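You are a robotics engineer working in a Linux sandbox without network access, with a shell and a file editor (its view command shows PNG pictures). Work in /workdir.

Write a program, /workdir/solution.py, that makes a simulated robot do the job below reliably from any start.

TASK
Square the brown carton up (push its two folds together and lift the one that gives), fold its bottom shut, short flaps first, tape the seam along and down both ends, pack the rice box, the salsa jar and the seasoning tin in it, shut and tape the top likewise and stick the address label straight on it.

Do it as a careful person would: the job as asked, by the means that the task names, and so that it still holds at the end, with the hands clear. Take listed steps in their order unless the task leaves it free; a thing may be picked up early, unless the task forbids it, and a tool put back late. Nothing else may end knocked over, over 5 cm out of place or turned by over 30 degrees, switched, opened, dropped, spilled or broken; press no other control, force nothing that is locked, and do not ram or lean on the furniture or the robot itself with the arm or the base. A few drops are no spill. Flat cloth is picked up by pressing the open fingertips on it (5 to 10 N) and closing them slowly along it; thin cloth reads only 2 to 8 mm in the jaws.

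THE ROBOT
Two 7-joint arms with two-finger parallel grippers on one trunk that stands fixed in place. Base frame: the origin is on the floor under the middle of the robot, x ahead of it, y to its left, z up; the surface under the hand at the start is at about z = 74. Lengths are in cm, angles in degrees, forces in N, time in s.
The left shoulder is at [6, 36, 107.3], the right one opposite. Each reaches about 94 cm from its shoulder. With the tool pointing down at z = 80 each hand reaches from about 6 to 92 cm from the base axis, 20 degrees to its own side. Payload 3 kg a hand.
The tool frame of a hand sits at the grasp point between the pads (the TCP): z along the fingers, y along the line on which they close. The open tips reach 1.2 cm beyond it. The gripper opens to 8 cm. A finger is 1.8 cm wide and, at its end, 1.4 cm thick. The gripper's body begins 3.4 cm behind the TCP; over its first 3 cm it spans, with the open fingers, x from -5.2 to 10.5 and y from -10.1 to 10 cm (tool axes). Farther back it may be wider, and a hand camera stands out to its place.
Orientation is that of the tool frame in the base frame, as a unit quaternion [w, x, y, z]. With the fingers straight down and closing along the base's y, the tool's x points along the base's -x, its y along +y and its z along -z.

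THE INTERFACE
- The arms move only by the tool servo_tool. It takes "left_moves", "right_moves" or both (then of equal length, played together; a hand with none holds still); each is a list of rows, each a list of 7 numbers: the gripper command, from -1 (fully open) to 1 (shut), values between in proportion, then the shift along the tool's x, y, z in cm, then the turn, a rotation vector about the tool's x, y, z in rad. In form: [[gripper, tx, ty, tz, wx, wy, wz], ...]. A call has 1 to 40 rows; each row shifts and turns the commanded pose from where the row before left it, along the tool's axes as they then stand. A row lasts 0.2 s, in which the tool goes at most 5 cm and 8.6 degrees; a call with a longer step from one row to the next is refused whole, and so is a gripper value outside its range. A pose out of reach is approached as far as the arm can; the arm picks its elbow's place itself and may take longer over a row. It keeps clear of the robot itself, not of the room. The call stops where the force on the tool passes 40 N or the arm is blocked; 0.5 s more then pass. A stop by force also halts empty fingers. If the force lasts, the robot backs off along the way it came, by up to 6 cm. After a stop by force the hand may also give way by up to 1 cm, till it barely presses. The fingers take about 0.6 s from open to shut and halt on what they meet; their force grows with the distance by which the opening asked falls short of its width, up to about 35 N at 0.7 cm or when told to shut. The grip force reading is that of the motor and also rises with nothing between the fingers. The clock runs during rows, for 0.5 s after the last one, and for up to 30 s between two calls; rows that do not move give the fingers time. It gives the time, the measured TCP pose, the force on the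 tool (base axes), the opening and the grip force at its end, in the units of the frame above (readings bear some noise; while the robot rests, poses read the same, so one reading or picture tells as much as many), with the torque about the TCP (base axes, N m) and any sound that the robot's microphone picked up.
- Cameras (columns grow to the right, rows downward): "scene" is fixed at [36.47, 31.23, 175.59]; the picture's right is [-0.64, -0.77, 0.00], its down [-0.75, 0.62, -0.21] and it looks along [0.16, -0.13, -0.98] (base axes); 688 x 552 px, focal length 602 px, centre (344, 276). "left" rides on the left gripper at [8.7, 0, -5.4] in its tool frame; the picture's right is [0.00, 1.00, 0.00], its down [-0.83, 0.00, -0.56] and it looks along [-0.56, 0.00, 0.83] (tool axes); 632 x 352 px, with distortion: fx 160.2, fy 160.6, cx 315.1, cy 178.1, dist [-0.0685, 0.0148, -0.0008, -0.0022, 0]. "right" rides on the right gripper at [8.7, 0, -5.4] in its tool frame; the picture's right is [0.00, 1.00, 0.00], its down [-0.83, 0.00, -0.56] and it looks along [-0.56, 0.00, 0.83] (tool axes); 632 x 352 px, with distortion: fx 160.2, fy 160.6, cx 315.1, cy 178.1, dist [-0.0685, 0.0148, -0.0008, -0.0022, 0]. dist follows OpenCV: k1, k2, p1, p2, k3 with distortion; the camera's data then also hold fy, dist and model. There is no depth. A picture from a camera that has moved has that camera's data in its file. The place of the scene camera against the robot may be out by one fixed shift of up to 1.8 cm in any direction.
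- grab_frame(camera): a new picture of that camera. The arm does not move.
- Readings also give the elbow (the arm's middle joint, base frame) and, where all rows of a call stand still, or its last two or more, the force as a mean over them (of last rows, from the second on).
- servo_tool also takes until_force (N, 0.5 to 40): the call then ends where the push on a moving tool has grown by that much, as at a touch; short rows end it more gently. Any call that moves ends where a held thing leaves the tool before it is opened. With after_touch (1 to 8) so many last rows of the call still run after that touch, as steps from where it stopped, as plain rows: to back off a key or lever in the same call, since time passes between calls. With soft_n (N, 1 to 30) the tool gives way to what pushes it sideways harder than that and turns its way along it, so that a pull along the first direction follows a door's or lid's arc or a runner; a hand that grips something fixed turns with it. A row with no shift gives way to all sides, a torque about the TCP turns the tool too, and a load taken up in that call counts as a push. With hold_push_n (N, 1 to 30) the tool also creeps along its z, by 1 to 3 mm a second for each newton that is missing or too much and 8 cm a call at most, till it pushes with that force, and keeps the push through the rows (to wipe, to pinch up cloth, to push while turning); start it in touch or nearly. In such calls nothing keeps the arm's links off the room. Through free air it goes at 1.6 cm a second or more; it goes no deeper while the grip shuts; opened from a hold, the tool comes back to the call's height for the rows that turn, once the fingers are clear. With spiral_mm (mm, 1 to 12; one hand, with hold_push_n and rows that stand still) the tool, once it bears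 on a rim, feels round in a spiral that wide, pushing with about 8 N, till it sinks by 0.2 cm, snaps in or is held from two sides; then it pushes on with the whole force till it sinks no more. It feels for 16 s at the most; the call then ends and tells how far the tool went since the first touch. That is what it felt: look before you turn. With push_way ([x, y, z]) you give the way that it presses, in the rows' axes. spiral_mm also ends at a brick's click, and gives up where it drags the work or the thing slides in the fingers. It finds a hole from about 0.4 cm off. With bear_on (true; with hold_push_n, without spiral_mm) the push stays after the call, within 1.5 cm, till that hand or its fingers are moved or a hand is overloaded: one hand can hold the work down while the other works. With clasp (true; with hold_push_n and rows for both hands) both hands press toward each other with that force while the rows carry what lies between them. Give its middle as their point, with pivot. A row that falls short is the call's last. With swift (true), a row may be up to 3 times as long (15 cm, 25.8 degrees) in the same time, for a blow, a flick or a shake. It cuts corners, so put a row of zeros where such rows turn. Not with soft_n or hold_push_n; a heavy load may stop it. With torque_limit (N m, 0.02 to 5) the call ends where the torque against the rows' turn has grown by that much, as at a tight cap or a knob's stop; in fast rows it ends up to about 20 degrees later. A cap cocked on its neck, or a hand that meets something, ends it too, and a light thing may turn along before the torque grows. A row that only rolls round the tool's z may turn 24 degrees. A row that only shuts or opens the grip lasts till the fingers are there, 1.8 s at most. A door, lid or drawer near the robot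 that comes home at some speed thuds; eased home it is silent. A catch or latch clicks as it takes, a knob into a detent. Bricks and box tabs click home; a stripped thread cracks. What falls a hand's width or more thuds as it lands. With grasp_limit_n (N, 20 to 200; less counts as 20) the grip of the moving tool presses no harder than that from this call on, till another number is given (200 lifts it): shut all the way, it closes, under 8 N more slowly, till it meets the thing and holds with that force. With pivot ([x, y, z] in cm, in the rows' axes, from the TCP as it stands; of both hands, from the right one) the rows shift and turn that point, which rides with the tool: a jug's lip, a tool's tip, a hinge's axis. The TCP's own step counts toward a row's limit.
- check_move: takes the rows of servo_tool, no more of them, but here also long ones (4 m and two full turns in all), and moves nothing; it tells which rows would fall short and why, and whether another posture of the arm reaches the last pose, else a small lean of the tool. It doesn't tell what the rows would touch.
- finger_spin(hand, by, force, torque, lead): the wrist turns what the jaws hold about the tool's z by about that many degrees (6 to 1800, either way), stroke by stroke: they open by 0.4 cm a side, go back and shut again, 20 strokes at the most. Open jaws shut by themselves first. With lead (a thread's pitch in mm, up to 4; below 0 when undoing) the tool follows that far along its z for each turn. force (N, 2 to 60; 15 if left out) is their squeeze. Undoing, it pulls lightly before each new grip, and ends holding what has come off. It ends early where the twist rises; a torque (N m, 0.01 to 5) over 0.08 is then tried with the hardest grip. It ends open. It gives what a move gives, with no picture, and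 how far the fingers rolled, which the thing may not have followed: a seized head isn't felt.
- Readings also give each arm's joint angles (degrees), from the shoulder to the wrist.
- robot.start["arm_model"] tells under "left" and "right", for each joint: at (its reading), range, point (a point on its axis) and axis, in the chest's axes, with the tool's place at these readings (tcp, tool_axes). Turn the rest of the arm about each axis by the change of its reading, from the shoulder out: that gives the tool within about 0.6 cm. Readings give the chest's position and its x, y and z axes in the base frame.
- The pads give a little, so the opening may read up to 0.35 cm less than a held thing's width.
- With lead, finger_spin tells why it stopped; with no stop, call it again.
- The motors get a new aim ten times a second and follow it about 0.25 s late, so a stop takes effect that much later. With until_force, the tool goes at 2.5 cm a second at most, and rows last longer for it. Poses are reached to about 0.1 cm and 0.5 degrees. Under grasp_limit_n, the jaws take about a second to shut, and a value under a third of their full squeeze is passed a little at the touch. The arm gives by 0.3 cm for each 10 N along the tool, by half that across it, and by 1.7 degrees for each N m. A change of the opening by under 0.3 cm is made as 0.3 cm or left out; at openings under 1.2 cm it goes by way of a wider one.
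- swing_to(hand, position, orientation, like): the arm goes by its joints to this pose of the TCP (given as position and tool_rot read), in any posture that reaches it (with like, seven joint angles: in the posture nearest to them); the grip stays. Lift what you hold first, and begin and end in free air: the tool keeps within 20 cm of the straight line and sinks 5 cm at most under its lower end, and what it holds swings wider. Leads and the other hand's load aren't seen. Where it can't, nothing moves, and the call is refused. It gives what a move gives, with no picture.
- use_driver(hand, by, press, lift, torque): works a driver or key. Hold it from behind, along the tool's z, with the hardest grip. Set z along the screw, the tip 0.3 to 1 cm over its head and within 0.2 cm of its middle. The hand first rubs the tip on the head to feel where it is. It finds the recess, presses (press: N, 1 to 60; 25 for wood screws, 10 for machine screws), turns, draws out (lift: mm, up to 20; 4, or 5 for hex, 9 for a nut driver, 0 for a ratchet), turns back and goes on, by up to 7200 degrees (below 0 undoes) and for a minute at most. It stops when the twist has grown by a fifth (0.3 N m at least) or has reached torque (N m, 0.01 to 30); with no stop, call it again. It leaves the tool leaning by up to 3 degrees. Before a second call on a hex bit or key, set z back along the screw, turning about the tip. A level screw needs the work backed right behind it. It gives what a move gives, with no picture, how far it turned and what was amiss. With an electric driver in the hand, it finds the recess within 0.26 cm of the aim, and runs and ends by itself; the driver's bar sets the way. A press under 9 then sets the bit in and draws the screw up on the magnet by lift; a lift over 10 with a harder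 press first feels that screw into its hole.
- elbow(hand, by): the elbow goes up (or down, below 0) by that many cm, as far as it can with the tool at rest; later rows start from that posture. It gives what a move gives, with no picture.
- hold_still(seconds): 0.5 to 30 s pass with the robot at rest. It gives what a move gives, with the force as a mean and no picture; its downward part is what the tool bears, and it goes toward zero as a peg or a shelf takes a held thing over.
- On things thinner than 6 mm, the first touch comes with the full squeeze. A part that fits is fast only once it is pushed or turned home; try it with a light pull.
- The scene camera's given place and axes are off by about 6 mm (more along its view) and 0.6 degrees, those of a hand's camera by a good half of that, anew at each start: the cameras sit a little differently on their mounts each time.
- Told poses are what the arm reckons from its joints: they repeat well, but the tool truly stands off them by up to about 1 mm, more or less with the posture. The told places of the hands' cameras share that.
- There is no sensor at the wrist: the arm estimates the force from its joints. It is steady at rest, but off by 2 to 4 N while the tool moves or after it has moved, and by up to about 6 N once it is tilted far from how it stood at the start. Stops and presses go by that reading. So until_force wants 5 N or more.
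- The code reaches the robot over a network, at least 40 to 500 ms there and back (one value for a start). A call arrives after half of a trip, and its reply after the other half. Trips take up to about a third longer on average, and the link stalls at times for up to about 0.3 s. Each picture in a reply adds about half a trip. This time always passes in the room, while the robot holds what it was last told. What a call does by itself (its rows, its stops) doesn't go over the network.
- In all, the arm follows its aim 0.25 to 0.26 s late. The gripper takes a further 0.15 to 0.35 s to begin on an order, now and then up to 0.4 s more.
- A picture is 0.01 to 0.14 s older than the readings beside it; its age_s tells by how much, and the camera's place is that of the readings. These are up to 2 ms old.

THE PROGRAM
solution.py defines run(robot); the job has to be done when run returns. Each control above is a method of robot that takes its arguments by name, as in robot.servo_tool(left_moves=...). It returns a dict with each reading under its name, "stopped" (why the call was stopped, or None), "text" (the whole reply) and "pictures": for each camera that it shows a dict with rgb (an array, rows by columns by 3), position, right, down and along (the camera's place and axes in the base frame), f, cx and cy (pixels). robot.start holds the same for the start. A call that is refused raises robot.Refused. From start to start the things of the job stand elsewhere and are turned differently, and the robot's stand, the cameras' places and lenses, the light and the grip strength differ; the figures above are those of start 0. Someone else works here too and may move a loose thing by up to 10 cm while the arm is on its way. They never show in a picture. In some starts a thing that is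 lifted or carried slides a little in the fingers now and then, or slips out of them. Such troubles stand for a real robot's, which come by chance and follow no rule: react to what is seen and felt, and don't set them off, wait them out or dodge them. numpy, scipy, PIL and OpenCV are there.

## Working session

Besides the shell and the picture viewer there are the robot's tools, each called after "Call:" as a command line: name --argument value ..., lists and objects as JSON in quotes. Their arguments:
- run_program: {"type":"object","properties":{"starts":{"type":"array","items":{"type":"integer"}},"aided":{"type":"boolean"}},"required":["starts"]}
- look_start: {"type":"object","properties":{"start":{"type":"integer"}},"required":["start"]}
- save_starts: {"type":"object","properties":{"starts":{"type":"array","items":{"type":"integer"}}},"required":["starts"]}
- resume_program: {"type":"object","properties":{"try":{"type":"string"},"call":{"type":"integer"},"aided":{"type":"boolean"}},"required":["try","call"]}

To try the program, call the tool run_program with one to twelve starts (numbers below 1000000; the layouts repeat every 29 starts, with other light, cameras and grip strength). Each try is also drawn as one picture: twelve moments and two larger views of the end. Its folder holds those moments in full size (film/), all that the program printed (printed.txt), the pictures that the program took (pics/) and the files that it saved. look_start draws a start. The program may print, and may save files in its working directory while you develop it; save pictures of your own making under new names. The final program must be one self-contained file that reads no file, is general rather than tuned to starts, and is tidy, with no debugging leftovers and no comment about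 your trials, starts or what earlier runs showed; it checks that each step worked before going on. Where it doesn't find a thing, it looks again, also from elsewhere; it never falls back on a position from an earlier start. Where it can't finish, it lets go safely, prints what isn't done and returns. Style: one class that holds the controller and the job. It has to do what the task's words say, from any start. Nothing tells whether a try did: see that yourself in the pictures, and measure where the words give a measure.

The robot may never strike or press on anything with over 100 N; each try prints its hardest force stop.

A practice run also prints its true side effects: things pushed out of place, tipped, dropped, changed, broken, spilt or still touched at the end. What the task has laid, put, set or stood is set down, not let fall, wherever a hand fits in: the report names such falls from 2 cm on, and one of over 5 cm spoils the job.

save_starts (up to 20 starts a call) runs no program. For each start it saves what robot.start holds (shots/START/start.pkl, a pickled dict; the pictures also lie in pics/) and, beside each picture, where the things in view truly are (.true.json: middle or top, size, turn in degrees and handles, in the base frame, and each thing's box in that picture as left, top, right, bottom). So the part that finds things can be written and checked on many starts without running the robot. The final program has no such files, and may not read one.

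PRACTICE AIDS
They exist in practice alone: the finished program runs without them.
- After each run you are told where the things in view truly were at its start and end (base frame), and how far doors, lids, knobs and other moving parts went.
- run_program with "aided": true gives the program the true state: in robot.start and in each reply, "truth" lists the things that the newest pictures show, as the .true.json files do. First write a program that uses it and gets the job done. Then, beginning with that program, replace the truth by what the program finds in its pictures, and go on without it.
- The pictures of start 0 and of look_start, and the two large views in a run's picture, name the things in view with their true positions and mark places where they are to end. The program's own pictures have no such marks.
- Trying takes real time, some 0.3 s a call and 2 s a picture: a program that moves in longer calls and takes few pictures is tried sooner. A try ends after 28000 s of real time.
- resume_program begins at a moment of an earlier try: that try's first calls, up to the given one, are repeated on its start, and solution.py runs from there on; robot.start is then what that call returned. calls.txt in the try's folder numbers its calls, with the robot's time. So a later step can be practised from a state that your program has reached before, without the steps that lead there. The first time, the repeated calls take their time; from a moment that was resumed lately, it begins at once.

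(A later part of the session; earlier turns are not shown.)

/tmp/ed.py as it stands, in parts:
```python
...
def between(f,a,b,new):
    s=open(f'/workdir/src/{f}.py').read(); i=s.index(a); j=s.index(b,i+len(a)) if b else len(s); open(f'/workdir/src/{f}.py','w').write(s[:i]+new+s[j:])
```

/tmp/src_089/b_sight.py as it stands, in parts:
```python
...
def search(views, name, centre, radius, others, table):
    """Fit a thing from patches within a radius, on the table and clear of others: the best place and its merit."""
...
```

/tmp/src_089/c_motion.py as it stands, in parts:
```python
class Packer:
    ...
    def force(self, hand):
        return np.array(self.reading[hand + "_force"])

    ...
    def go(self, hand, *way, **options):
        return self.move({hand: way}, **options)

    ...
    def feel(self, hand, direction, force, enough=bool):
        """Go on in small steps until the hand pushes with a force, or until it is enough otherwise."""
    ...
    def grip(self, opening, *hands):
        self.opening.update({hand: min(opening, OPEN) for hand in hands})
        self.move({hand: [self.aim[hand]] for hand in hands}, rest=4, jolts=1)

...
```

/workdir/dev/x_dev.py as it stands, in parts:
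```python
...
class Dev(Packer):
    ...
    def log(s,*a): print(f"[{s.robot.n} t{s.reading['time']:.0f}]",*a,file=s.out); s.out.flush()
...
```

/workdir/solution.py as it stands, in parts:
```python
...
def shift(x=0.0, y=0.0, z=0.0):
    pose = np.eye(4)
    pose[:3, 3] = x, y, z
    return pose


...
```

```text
truly, at the end (base frame, cm): brown carton middle [46.7, 23.6, 79.2], turned 17.0 degrees; address label middle [48.1, 19.5, 84.5], turned -73.0 degrees; brown carton front top flap middle [47.9, 19.7, 84.3], turned to 90.0 degrees (shut 90.0, open 0.0); brown carton back top flap middle [50.8, 12.0, 84.3], turned to 89.6 degrees (shut 90.0, open 0.0); brown carton left top flap middle [42.0, 13.8, 83.9], turned to 89.7 degrees (shut 90.0, open 0.0); brown carton back wall middle [52.0, 8.1, 79.2], turned to 92.2 degrees (shut 90.0, open 0.0); brown carton right top flap middle [56.7, 17.9, 83.9], turned to 89.7 degrees (shut 90.0, open 0.0); red tape gun middle [52.3, -13.7, 76.9], turned 8.0 degrees; brown carton left wall middle [38.2, 12.5, 79.2], turned to 87.8 degrees (shut 90.0, open 0.0); label feeder middle [59.4, 45.8, 77.7], turned -72.0 degrees; leaflet middle [80.6, 9.5, 87.3], turned -88.0 degrees
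truly, parts that move: brown carton back top flap turns from 90 (shut) to 0 (open) degrees: 0 at the start, -42.5 to 90 on the way, 89.6 at the end; brown carton back wall turns from 90 (shut) to 0 (open) degrees: 178 at the start, 45 to 178 on the way, 92.2 at the end; brown carton back bottom flap turns from 90 (shut) to 0 (open) degrees: 0 at the start, 0 to 90.3 on the way, 90 at the end; brown carton front top flap turns from 90 (shut) to 0 (open) degrees: 0 at the start, -42.7 to 90 on the way, 90 at the end; brown carton left top flap turns from 90 (shut) to 0 (open) degrees: 0 at the start, -83.4 to 94.4 on the way, 89.7 at the end; brown carton left wall turns from 90 (shut) to 0 (open) degrees: 2 at the start, 2 to 135 on the way, 87.8 at the end; brown carton front bottom flap turns from 90 (shut) to 0 (open) degrees: 0 at the start, 0 to 90.3 on the way, 90 at the end; brown carton left bottom flap turns from 90 (shut) to 0 (open) degrees: 0 at the start, 0 to 163.9 on the way, 89.7 at the end
all done

start 1039: the program ran to its end; ended at 1009 s after 587 calls; force stops 0; side effects: none; picture: runs/093_start1039/film.png
truly, at the start (base frame, cm): rice box middle [38.1, 49.1, 77.6], turned 136.0 degrees; brown carton inside top [39.9, 23.8, 82.3], turned -96.0 degrees; salsa jar middle [37.1, -7.0, 77.5], turned -84.0 degrees; seasoning tin middle [40.8, 39.8, 77.7], turned 17.0 degrees; address label middle [47.1, 51.2, 81.5], turned -52.0 degrees; label feeder middle [49.2, 52.8, 77.7], turned -52.0 degrees; brown carton back top flap middle [51.6, 6.4, 75.1], turned to 0.0 degrees (shut 90.0, open 0.0); brown carton back wall middle [42.5, 7.4, 75.1], turned to 178.0 degrees (shut 90.0, open 0.0); brown carton front top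 flap middle [53.4, 22.3, 74.2], turned to 0.0 degrees (shut 90.0, open 0.0); brown carton left bottom flap middle [36.0, 27.8, 74.8], turned to 0.0 degrees (shut 90.0, open 0.0); brown carton left top flap middle [53.4, 25.8, 74.8], turned to 0.0 degrees (shut 90.0, open 0.0); brown carton left wall middle [44.7, 26.8, 74.8], turned to 2.0 degrees (shut 90.0, open 0.0); leaflet middle [76.3, 25.4, 87.3], turned -76.0 degrees; brown carton back bottom flap middle [33.4, 8.4, 75.1], turned to 0.0 degrees (shut 90.0, open 0.0); red tape gun middle [58.4, -13.1, 76.9], turned 30.0 degrees; brown carton front bottom flap middle [35.2, 24.3, 74.2], turned to 0.0 degrees (shut 90.0, open 0.0)
truly, at the end (base frame, cm): brown carton middle [46.5, 23.3, 79.2], turned 17.0 degrees; address label middle [47.8, 19.2, 84.5], turned -72.0 degrees; brown carton front top flap middle [47.7, 19.4, 84.3], turned to 90.2 degrees (shut 90.0, open 0.0); brown carton back top flap middle [50.7, 11.7, 84.3], turned to 89.9 degrees (shut 90.0, open 0.0); brown carton left top flap middle [41.8, 13.4, 83.9], turned to 89.9 degrees (shut 90.0, open 0.0); brown carton right top flap middle [56.5, 17.6, 83.9], turned to 89.9 degrees (shut 90.0, open 0.0); brown carton back wall middle [51.9, 7.8, 79.2], turned to 92.3 degrees (shut 90.0, open 0.0); red tape gun middle [58.7, -12.7, 76.9], turned 32.0 degrees; brown carton left wall middle [38.0, 12.1, 79.2], turned to 87.7 degrees (shut 90.0, open 0.0); label feeder middle [49.1, 52.7, 77.7], turned -52.0 degrees; brown carton right wall middle [60.3, 19.0, 79.2], turned to 87.7 degrees (shut 90.0, open 0.0); leaflet middle [76.5, 25.2, 87.3], turned -77.0 degrees
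truly, parts that move: brown carton back top flap turns from 90 (shut) to 0 (open) degrees: 0 at the start, -41.9 to 90.3 on the way, 89.9 at the end; brown carton back wall turns from 90 (shut) to 0 (open) degrees: 178 at the start, 45 to 178 on the way, 92.3 at the end; brown carton front top flap turns from 90 (shut) to 0 (open) degrees: 0 at the start, -42.9 to 90.3 on the way, 90.2 at the end; brown carton left bottom flap turns from 90 (shut) to 0 (open) degrees: 0 at the start, 0 to 162.4 on the way, 89.7 at the end; brown carton left top flap turns from 90 (shut) to 0 (open) degrees: 0 at the start, -83.8 to 97.1 on the way, 89.9 at the end; brown carton left wall turns from 90 (shut) to 0 (open) degrees: 2 at the start, 2 to 135 on the way, 87.7 at the end; brown carton back bottom flap turns from 90 (shut) to 0 (open) degrees: 0 at the start, 0 to 90.3 on the way, 90 at the end; brown carton front bottom flap turns from 90 (shut) to 0 (open) degrees: 0 at the start, 0 to 90.3 on the way, 90 at the end
all done
1@25:stopped in row 5 (right hand): the held thing left the tool; | 1@37:notdone
```

```bash
cd /workdir; W=200 dev/lg 093_start80 4 5 | grep -v ' swing ' | head -48; echo; grep -B3 -A2 "force on the tool passed" runs/093_start70/log.txt | sed 's/  */ /g' | cut -c1-200; echo;  W=200 dev/lg 093_start85 6 7 | tail -14
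```

```text
[66 t140] STEP 4 tape its bottom
[66 t140] chose [0, ([56.5, 14.2, 6.9]), None] 1s
[66 t140] chose ['right', ([-1. , 0. , -0.3, -4. , -1.7, 2.6]), 2.2, 4.6] 0s
[73 t152] mv r [56.5 -25.3 86.6] F[-0.4 -0.9 0.8] w4.59
[74 t152] see gun [60.4 -23. 10.1] 0.77 moved [0.2 -0.1 -0.1] err [0.01, 0.1] 0.1
[75 t153] mv r [56.7 -25.4 81.5] F[-1.5 -0.4 1.4] w4.59
[76 t153] see gun [60.5 -23. 11.1] 0.46 moved [0. 0. 1.] err [0.05, 0.14] 1.1
[77 t156] mv r [56.7 -25.4 76.5] F[-0.5 -0.7 0.4] w4.59
[78 t158] mv r [56.7 -25.4 76.5] F[-0.5 -0.6 1.2] w2.19
[79 t159] mv r [56.7 -25.4 78.6] F[-0.4 0.3 -3.2] w2.19
[86 t173] mv l [48.4 13.2 100.7] F[1.3 0.9 1.3] w7.99 r [68.9 16.4 118.6] F[-1.6 -2. -1.6] w2.19
[87 t175] mv l [48.5 13.2 95.] F[1.3 2.9 11.9] w7.97
[88 t177] mv l [48.5 13.1 93.8] F[2. 2.7 15.] w7.88
[89 t179] mv r [70.9 16.7 106.7] F[-2.1 0.3 -2.3] w2.19
[106 t195] felt 3.4 [5.9, 5.9, 5.7, 5.8, 6.3, 6.1] 6.1 w 2.35
[107 t198] >> heard: rip 
[107 t198] mv r [67. 16. 110.1] F[4. -0.4 -1.9] w2.43
[108 t201] mv r [65.4 15.9 112.7] F[-0.9 -0.2 -1.2] w2.19
[113 t206] felt 1.0 [-0.1, 0.4, 1.7, 6.1] 9.7 w 2.19
[114 t209] >> heard: snap 
[114 t209] mv r [55.9 14.6 111.9] F[-0.8 -0.3 10.4] w2.19
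[115 t212] mv l [53.4 30.4 103.9] F[0.9 -0.4 -0.2] w7.99
[116 t218] mv r [34.8 12.2 106.6] F[-2.5 -1.7 6.5] w2.19
[117 t221] mv l [63.4 15.4 97.5] F[0. -0.3 -1.] w7.99
[118 t224] mv l [63.4 15.4 95.8] F[0.5 -0.9 10.7] w7.91
[119 t226] mv r [30.5 11.6 106.3] F[-2.5 0. -2.1] w2.19
[120 t231] mv r [24.4 10.8 99.6] F[-2.6 -1.1 -0.9] w2.19
[139 t249] felt 3.8 [0.0, 2.7, 4.2, 5.1, 6.1, 6.0] 7.6 w 2.19
[140 t252] mv r [28. 11.3 96.2] F[-9.8 -2.6 -1.] w2.24
[141 t255] mv r [30.4 11.6 104.6] F[-1.9 -1.4 -2.] w2.19
[142 t259] mv l [62. 27.3 109.9] F[0.8 0.2 -0.6] w7.99 r [48.2 5.6 122.9] F[-2.2 -1.2 -2.2] w2.19
[146 t266] holding gun True 2.19 grip 33.2
[147 t267] mv r [56.8 -25.4 79.2] F[0.1 0.2 -0.1] w2.19
[148 t269] mv r [56.8 -25.4 78.6] F[-0.6 -0.8 -0.5] w2.19
[150 t272] mv r [56.8 -25.4 78.7] F[1.2 -1.1 1.7] w4.59
[157 t277] see bottom folded [56.4 14.9 7.6] 0.88 moved [-0.1 0.7 0.7] [55.5, 22.9, 87.1] yaw -172.0 tilt 90 baB53 baT1 baW88 frB53 frT2 leB89 leW92 riB89 riW92
[157 t277] merits bottom taped=0.86 bottom folded=0.88
[157 t277] tape? [-10.5 18.3] False
[157 t277] NOT DONE
[157 t277] chose [0, ([56.4, 14.9, 7.6]), None] 0s
[157 t277] chose ['right', ([-1. , 0. , -0.3, -4. , -1.7, 2.6]), 2.2, 4.6] 0s
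[162 t285] mv r [56.9 -25.1 86.6] F[-0.8 -0.4 1.8] w4.59
[163 t285] see gun [60.6 -22.9 11.5] 0.77 moved [0.2 -0.1 -0.1] err [-0.05, 0.04] 0.5
[164 t287] mv r [57. -25.2 81.6] F[-0.3 0.2 0.1] w4.59
[165 t287] see gun [60.7 -22.8 11.1] 0.50 moved [0.1 0.1 -0.4] err [0.06, 0.12] 0.1
[166 t290] mv r [56.9 -25.2 76.6] F[-0.6 -0.6 1.1] w4.59
[167 t292] mv r [57. -25.2 76.6] F[-0.4 -0.7 0.8] w2.19
[168 t293] mv r [56.9 -25.2 78.5] F[-0.9 0.2 -3.6] w2.19

[41 t90] see flat [64.9 24. 98.9] 0.56 moved [0.7 0.8 3.3] [56.2, 22.8, 74.2] yaw 6.0 tilt 0 baW178 leW2
[42 t94] mv l [55.8 37.6 75.2] F[-0.2 0.6 0.1] w7.99 r [58.6 7.6 75.2] F[ 0.2 0.4 -1.5] w7.79
[43 t96] mv l [56. 36.6 75.2] F[ 1. 6. -1.5] w7.99 r [58.5 8.6 75.3] F[-2. -7.2 0.2] w7.81
[44 t98] >> stopped in row 8 (right hand): the force on the tool passed its limit at 40 N (the readings are from after the
[45 t106] mv l [69.1 26.4 75.5] F[8.6 0.4 0.2] w7.99 r [41.3 23.6 75.3] F[-7.9 -1.5 -1. ] w7.81
[46 t108] mv l [70.1 26.5 75.4] F[ 0.5 -0.1 0.9] w7.99 r [40.4 23.4 75.3] F[ 0.3 -0.9 -0.8] w7.79
--
[432 t934] see label [75.8 45. 9.4] 0.47 moved [0.1 0.8 2.2] err [-0.03, 0.06] 0.4
[433 t937] mv l [70.8 43.5 82.9] F[ 1.8 -0.9 -0.7] w4.55
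[434 t940] mv l [70.7 43.5 82.9] F[-2.5 -0.8 -0.1] w1.39
[436 t943] >> stopped in row 1 (left hand): the force on the tool passed its limit at 40 N (the readings are from after the 
[437 t945] mv l [71.7 43.7 84.1] F[ 4.6 -0.5 11.9] w0.04
[444 t959] mv l [ 55.4 12. 112. ] F[ 1.1 0.2 -0.3] w0.04

[200 t408] mv l [54.1 18. 88.6] F[-3.5 5.2 3.4] w8.0 r [57.2 -0.9 88.7] F[4.8 -10. 4.3] w7.99
[201 t409] mv l [54.1 18. 90.] F[-1.9 3.1 0.7] w8.0 r [57.1 -0.9 90.1] F[2.8 -8.8 0.8] w7.99
[202 t416] mv l [60.5 17.6 92.7] F[-4.4 3.6 0.9] w8.0 r [62.6 -1.4 92.9] F[5. -7.2 3.7] w8.0
[203 t417] mv l [60.6 17.6 91.6] F[-4.7 4.1 6.5] w7.92 r [62.6 -1.5 91.7] F[1.9 -9.5 8.2] w8.0
[204 t419] mv l [60.1 21.2 91.4] F[-2.3 -5.7 2.] w8.0 r [62.8 -4.9 91.4] F[4.4 2. 2.3] w7.99
[205 t421] mv l [59.9 22.7 99.3] F[-1.4 -3.5 0.7] w8.0 r [63. -6.5 99.4] F[1.1 -0.2 0.3] w7.99
[206 t423] CHECK ERROR RuntimeError('the right hand fell short')
[206 t423] TROUBLE RuntimeError('the right hand fell short') ['check', 'became', 'inspect', 'inspect', 'look', 'enter', 'rise', 'move', 'move']
 l [60 22.6 112.1] F[-2.5 -5.3 0] q[1 7 -9 126 89 92 118.] | r [63 -6.5 109.5] F[3.7 -0.2 0.2] q[2 21 8 110 90 86 119.] gap 26.9 37 34
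[212 t432] swing left [55. -5. -45. 108. -1. 85. 14.] off 8.0
[213 t435] swing right [78. -4. -54. 107. 1. 85. 21.] off 4.0
[217 t436] see on its side [60. 7.6 7.7] 0.82 moved [0. -0.4 1.7] [59.1, 16.2, 85.9] yaw -84.0 tilt 92 baB90 baW92 frB90 frT1 leB90 leW88 riB90 riW88
[217 t436] merits on its side=0.82 bottom taped=0.63
[217 t436] STEP 7 turn it upright
```

```bash
cd /workdir; for r in runs/08[4568]_* runs/093_*; do l=$(grep '@' $r/printed.txt | sed 's/stopped in row [0-9]* (\([lr]\)[a-z]* hand): the held thing left the tool;[^|]*/SLIP\1/g; s/stopped (\([lr]\)[a-z]* hand): the held thing left the tool;[^|]*/SLIP\1/g; s/@[0-9]*//g; s/ | /|/g' | cut -c1-150); [ -n "$l" ] && echo "${r#runs/} $l"; done; echo; for r in runs/088_* runs/093_*; do echo -n "${r#runs/}: "; grep -h felt $r/log.txt | head -6 | sed 's/.*felt \([0-9.-]*\) .*\] \([0-9.-]*\) w \(.*\)/\1,\2,\3/' | tr '\n' ' '; echo; done
```

```text
084_start29 4:it is out of reach|4:notdone|4:it is out of reach|4:notdone|4:it is out of reach|4:notdone|4:it is out of reach|4:notdone
084_start32 6:check the left hand fell short|6:the left hand fell short|13:SLIPr| 13:notdone
084_start38 4:it is out of reach|4:notdone|4:SLIPr| 4:notdone|4:it is out of reach|4:notdone
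084_start41 11:SLIPl| 11:notdone
084_start44 9:the rice is lost|9:notdone|9:the rice is lost|9:notdone|9:the rice is lost|9:notdone|9:the rice is lost|9:notdone
084_start46 1:SLIPl| 1:notdone|1:the tin could not be grasped|1:notdone|1:the tin could not be grasped|1:notdone|1:the tin could not be grasped|1:notdone
084_start49 11:SLIPl| 11:notdone|13:SLIPr| 13:notdone
085_start29 4:it is out of reach|4:notdone|4:it is out of reach|4:notdone|9:SLIPl| 9:notdone
085_start46 1:SLIPl| 1:notdone
085_start52 2:there is no room for it within reach|2:notdone|2:there is no room for it within reach|2:notdone|2:there is no room for it within reach|2:notdone|2:t
085_start53 9:SLIPl| 9:notdone|15:stopped in row 1 (left hand): the force on the tool passed i|15:notdone|15:the label is not where it was
085_start55 2:there is no room for it within reach|2:notdone|2:there is no room for it within reach|2:notdone|2:there is no room for it within reach|2:notdone|2:t
086_start33 1:the carton has been moved|1:notdone
086_start36 6:check the right hand fell short|6:the right hand fell short
086_start39 6:check the right hand fell short|6:the right hand fell short|15:it is out of reach|15:notdone|15:notdone|15:notdone|15:notdone|15:notdone
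086_start40 13:SLIPr| 13:notdone
086_start55 13:notdone
088_start70 0:not found: label, rice, tin|0:notdone|0:not found: label, rice, tin|0:notdone|0:not found: label, rice, tin|0:notdone|0:not found: label, rice, tin|
088_start72 4:it is out of reach|4:notdone|4:it is out of reach|4:notdone|4:it found no way there; nothing moved|4:notdone|4:it found no way there; nothing moved|
088_start73 2:there is no room for it within reach|2:notdone|4:there is no room for it within reach|4:notdone|4:there is no room for it within reach|4:notdone|4:t
088_start74 9:SLIPl| 9:notdone|13:SLIPr| 13:notdone
093_start1039 1:SLIPr| 1:notdone
093_start72 11:SLIPl| 11:notdone
093_start80 4:notdone|4:SLIPr| 4:notdone
093_start81 1:SLIPl| 1:notdone|1:SLIPl| 1:notdone|6:check the right hand fell short|6:the right hand fell short
093_start85 6:check the right hand fell short|6:the right hand fell short|13:SLIPr| 13:notdone

088_start58: 1.6,8.3,2.21 1.2,7.9,2.19 2.0,8.4,2.19 1.4,2.2,2.19 1.4,11.4,2.19 1.4,6.7,2.19 
088_start59: 1.4,5.5,2.2 1.2,7.7,2.2 1.4,6.8,2.2 1.2,4.5,2.2 1.6,9.5,2.2 1.4,6.8,2.2 
088_start61: 0.8,5.1,2.2 0.8,8.5,2.2 1.0,6.6,2.2 0.6,4.6,2.2 0.8,6.9,2.2 1.2,7.4,2.2 
088_start67: 1.0,2.9,2.18 1.0,7.9,2.18 1.2,7.5,2.18 1.2,2.7,2.18 1.0,8.3,2.18 1.2,6.8,2.21 
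088_start70: 
088_start72: 
088_start73: 
088_start74: 1.4,5.1,2.2 1.2,7.1,2.2 1.6,7.4,2.2 1.4,4.5,2.2 1.2,9.6,2.2 1.4,7.2,2.2 
088_start75: 1.4,3.3,2.19 1.0,7.9,2.19 1.6,6.7,2.19 1.2,3.8,2.19 1.0,7.4,2.19 1.6,8.0,2.19 
088_start76: 1.4,4.6,2.2 1.0,9.6,2.2 1.6,6.7,2.2 1.2,4.3,2.2 1.2,9.9,2.2 1.6,8.5,2.2 
088_start77: 1.4,5.4,2.2 0.8,6.7,2.2 1.4,7.1,2.2 1.4,3.4,2.2 1.0,7.2,2.2 1.4,9.0,2.2 
088_start78: 1.4,3.6,2.19 1.0,7.6,2.19 1.2,6.5,2.19 1.4,5.0,2.19 1.0,10.2,2.19 1.2,7.0,2.19 
093_start1023: 1.2,3.5,2.18 1.0,10.5,2.18 1.4,8.6,2.18 1.0,3.1,2.18 1.0,7.5,2.18 1.0,6.5,2.18 
093_start1039: 1.4,3.7,2.21 1.0,9.9,2.18 1.0,6.6,2.21 1.4,5.6,2.21 1.0,8.5,2.21 1.2,8.3,2.21 
093_start70: 1.6,5.6,2.2 0.6,10.2,2.2 1.2,6.7,2.2 1.2,5.3,2.2 0.8,9.8,2.2 1.0,6.8,2.2 
093_start72: 1.6,3.8,2.21 0.8,7.2,2.21 1.6,6.5,2.21 1.4,4.7,2.21 0.8,7.2,2.21 1.2,6.5,2.21 
093_start73: 1.4,2.9,2.21 1.0,12.1,2.21 2.0,7.0,2.31 1.4,4.6,2.21 1.0,11.4,2.21 1.8,7.2,2.28 
093_start79: 1.4,4.5,2.2 1.0,7.6,2.2 1.4,7.3,2.2 1.4,4.8,2.2 1.2,9.3,2.2 1.4,6.9,2.2 
093_start80: 3.4,6.1,2.35 1.0,9.7,2.19 3.8,7.6,2.19 1.4,5.5,2.19 0.8,7.1,2.19 1.6,7.9,2.19 
093_start81: 1.2,5.0,2.2 0.8,7.0,2.19 1.6,7.5,2.2 0.8,5.1,2.19 1.0,7.3,2.19 1.4,7.3,2.2 
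093_start83: 1.6,4.6,2.18 1.0,7.3,2.18 1.6,7.4,2.18 1.2,5.5,2.18 1.2,7.9,2.18 1.6,9.4,2.18 
093_start84: 1.2,5.1,2.22 1.2,9.8,2.19 1.8,6.7,2.22 1.0,5.2,2.19 1.0,9.4,2.19 1.8,6.7,2.31 
093_start85: 1.4,4.5,2.19 1.0,9.8,2.19 1.8,7.3,2.2 1.2,4.9,2.2 1.0,6.8,2.19 1.2,7.9,2.19 
093_start86: 1.8,4.9,2.21 1.0,7.8,2.18 1.8,7.7,2.21 1.4,5.8,2.21 1.2,7.7,2.18 1.4,8.2,2.21 
```

View /workdir/runs/093_start80/film.png

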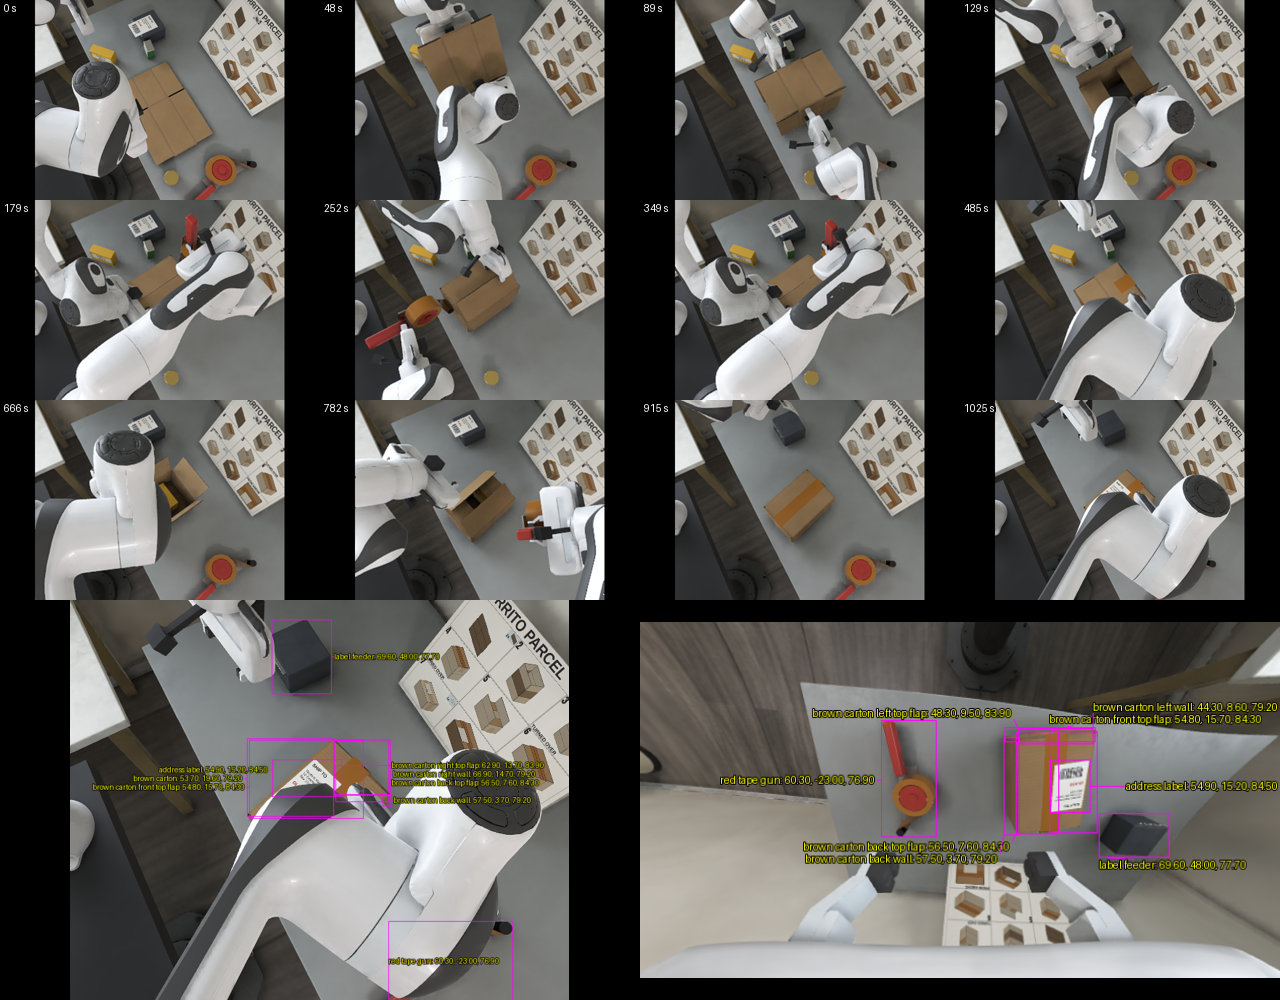

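```bash
cd /workdir; cat > /tmp/a.py <<'E'
import re,glob,numpy as np
for f in sorted(glob.glob('runs/0[789]*/log.txt')):
    step=None; out=[]
    for l in open(f):
        m=re.search(r'STEP (\d+)',l)
        if m: step=int(m[1])
        m=re.search(r'^\[(\d+) .*see (\w[\w ]*) \[.*?\] (-?[\d.]+) moved \[(.*?)\]',l)
        if m:
            d=np.array(m[4].split(),float)
            if np.hypot(*d[:2])>3.2 and not(m[2] in('tall',) and step==1): out.append(f'{step}@{m[1]} {m[2]} {m[3]} {d.round(0)[:2]}')
    if out: print(f.split('/')[1],*out[:4],sep=' | ')
E
dev/py /tmp/a.py | sed 's/  */ /g' | cut -c1-190
```

```text
070_start12 | 4@191 gun 0.58 [ 3. -1.]
070_start27 | 4@173 bottom folded 0.88 [1. 4.]
077_start11 | 8@267 rice 0.78 [-1. -7.]
077_start13 | 1@60 rice 0.45 [-1. 9.]
077_start2 | 4@157 bottom folded 0.87 [0. 4.]
077_start6 | 1@58 jar 0.45 [-5. -7.] | 2@85 jar 0.47 [-0. -6.] | 8@503 jar 0.49 [ 4. 11.]
077_start7 | 4@131 bottom folded 0.88 [0. 3.] | 9@346 jar 0.47 [ 4. -1.] | 9@410 jar 0.47 [ 4. -1.] | 9@473 jar 0.46 [ 4. -1.]
079_start29 | 9@667 rice 0.60 [1. 3.]
079_start32 | 2@51 jar 0.45 [ 12. -16.]
079_start38 | 1@35 jar 0.46 [4. 1.] | 2@78 jar 0.57 [-6. -6.]
084_start44 | 9@299 rice 0.85 [3. 6.] | 9@316 rice 0.96 [2. 7.] | 9@336 rice 0.98 [2. 8.] | 9@477 rice 0.93 [3. 5.]
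084_start45 | 10@254 jar 0.75 [-2. -6.]
084_start46 | 1@229 tin 0.73 [-3. -1.] | 1@252 tin 0.73 [-3. -1.]
084_start47 | 10@284 jar 0.83 [-5. -7.]
084_start48 | 9@224 rice 0.92 [9. 2.]
085_start46 | 10@284 jar 0.51 [8. 4.] | 11@322 tin 0.52 [-1. 3.]
085_start51 | 9@211 rice 0.90 [ 4. -1.]
085_start52 | 1@31 jar 0.69 [-6. -2.]
088_start73 | 2@62 tin 0.41 [ 7. -3.] | 2@78 tin 0.52 [-7. 2.]
093_start73 | 9@296 rice 0.72 [-3. 5.]
```

```bash
cd /workdir; cat > /tmp/e.py <<'E'
from ed import *
between('c_motion','    def feel(','    def grip(','''    def feel(self, hand, direction, force, enough=bool):
        """Go on in small steps until the hand pushes with a force, or something yields just short of it."""
        free, pushes = self.force(hand), []
        for _ in range(22):
            self.go(hand, shift(*0.2 * direction) @ self.aim[hand], rest=1)
            pushes.append((free - self.force(hand)) @ direction / force)
            if pushes[-1] > 1 or sum(push > 0.7 for push in pushes) > 2 or enough():
                return
        raise RuntimeError(f"the {hand} hand feels nothing")

''')
E
cat dev/ed.py; dev/py /tmp/e.py; sed -n '/def feel/,/def rise/p' src/c_motion.py; python dev/build.py; python -m pyflakes solution.py 2>&1 | head; awk 'length>120{c++} END{print c, NR}' solution.py; awk 'length>120{print FILENAME":"FNR": "length}' src/*.py | tr '\n' ' '; cat dev/build.py
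```

```text
import re
def sub(f,a,b,n=1):
    s=open(f'/workdir/src/{f}.py').read(); assert s.count(a)>=1,(f,a[:60]); assert n==0 or s.count(a)==n,(f,a[:60],s.count(a)); open(f'/workdir/src/{f}.py','w').write(s.replace(a,b))
def between(f,a,b,new):
    s=open(f'/workdir/src/{f}.py').read(); i=s.index(a); j=s.index(b,i+len(a)) if b else len(s); open(f'/workdir/src/{f}.py','w').write(s[:i]+new+s[j:])
    def feel(self, hand, direction, force, enough=bool):
        """Go on in small steps until the hand pushes with a force, or something yields just short of it."""
        free, pushes = self.force(hand), []
        for _ in range(22):
            self.go(hand, shift(*0.2 * direction) @ self.aim[hand], rest=1)
            pushes.append((free - self.force(hand)) @ direction / force)
            if pushes[-1] > 1 or sum(push > 0.7 for push in pushes) > 2 or enough():
                return
        raise RuntimeError(f"the {hand} hand feels nothing")

    def grip(self, opening, *hands):
        self.opening.update({hand: min(opening, OPEN) for hand in hands})
        self.move({hand: [self.aim[hand]] for hand in hands}, rest=4, jolts=1)

    def rise(self, *hands):
python3.13: No module named pyflakes
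28 1808
src/a_head.py:100: 127 src/b_ways.py:27: 121 src/b_ways.py:65: 122 src/b_ways.py:66: 123 src/b_ways.py:71: 122 src/b_ways.py:101: 135 src/b_ways.py:163: 126 src/b_ways.py:170: 122 src/b_ways.py:207: 138 src/c_motion.py:127: 125 src/c_motion.py:165: 126 src/c_motion.py:171: 124 src/c_motion.py:194: 123 src/c_motion.py:209: 126 src/d_job.py:81: 122 src/d_job.py:116: 132 src/d_job.py:138: 122 src/d_job.py:147: 124 src/d_job.py:148: 123 src/d_job.py:210: 127 src/d_job.py:214: 126 src/d_job.py:261: 133 src/d_job.py:265: 123 src/d_job.py:279: 134 src/d_job.py:362: 121 src/d_job.py:409: 133 src/d_job.py:423: 123 src/d_job.py:508: 121 import sys,glob
s=''.join(open(f).read() for f in sorted(glob.glob('/workdir/src/*.py')))
for a in sys.argv[1:]: s+='\n\n'+open(a).read()
open('/workdir/solution.py','w').write(s.rstrip('\n')+'\n')
```

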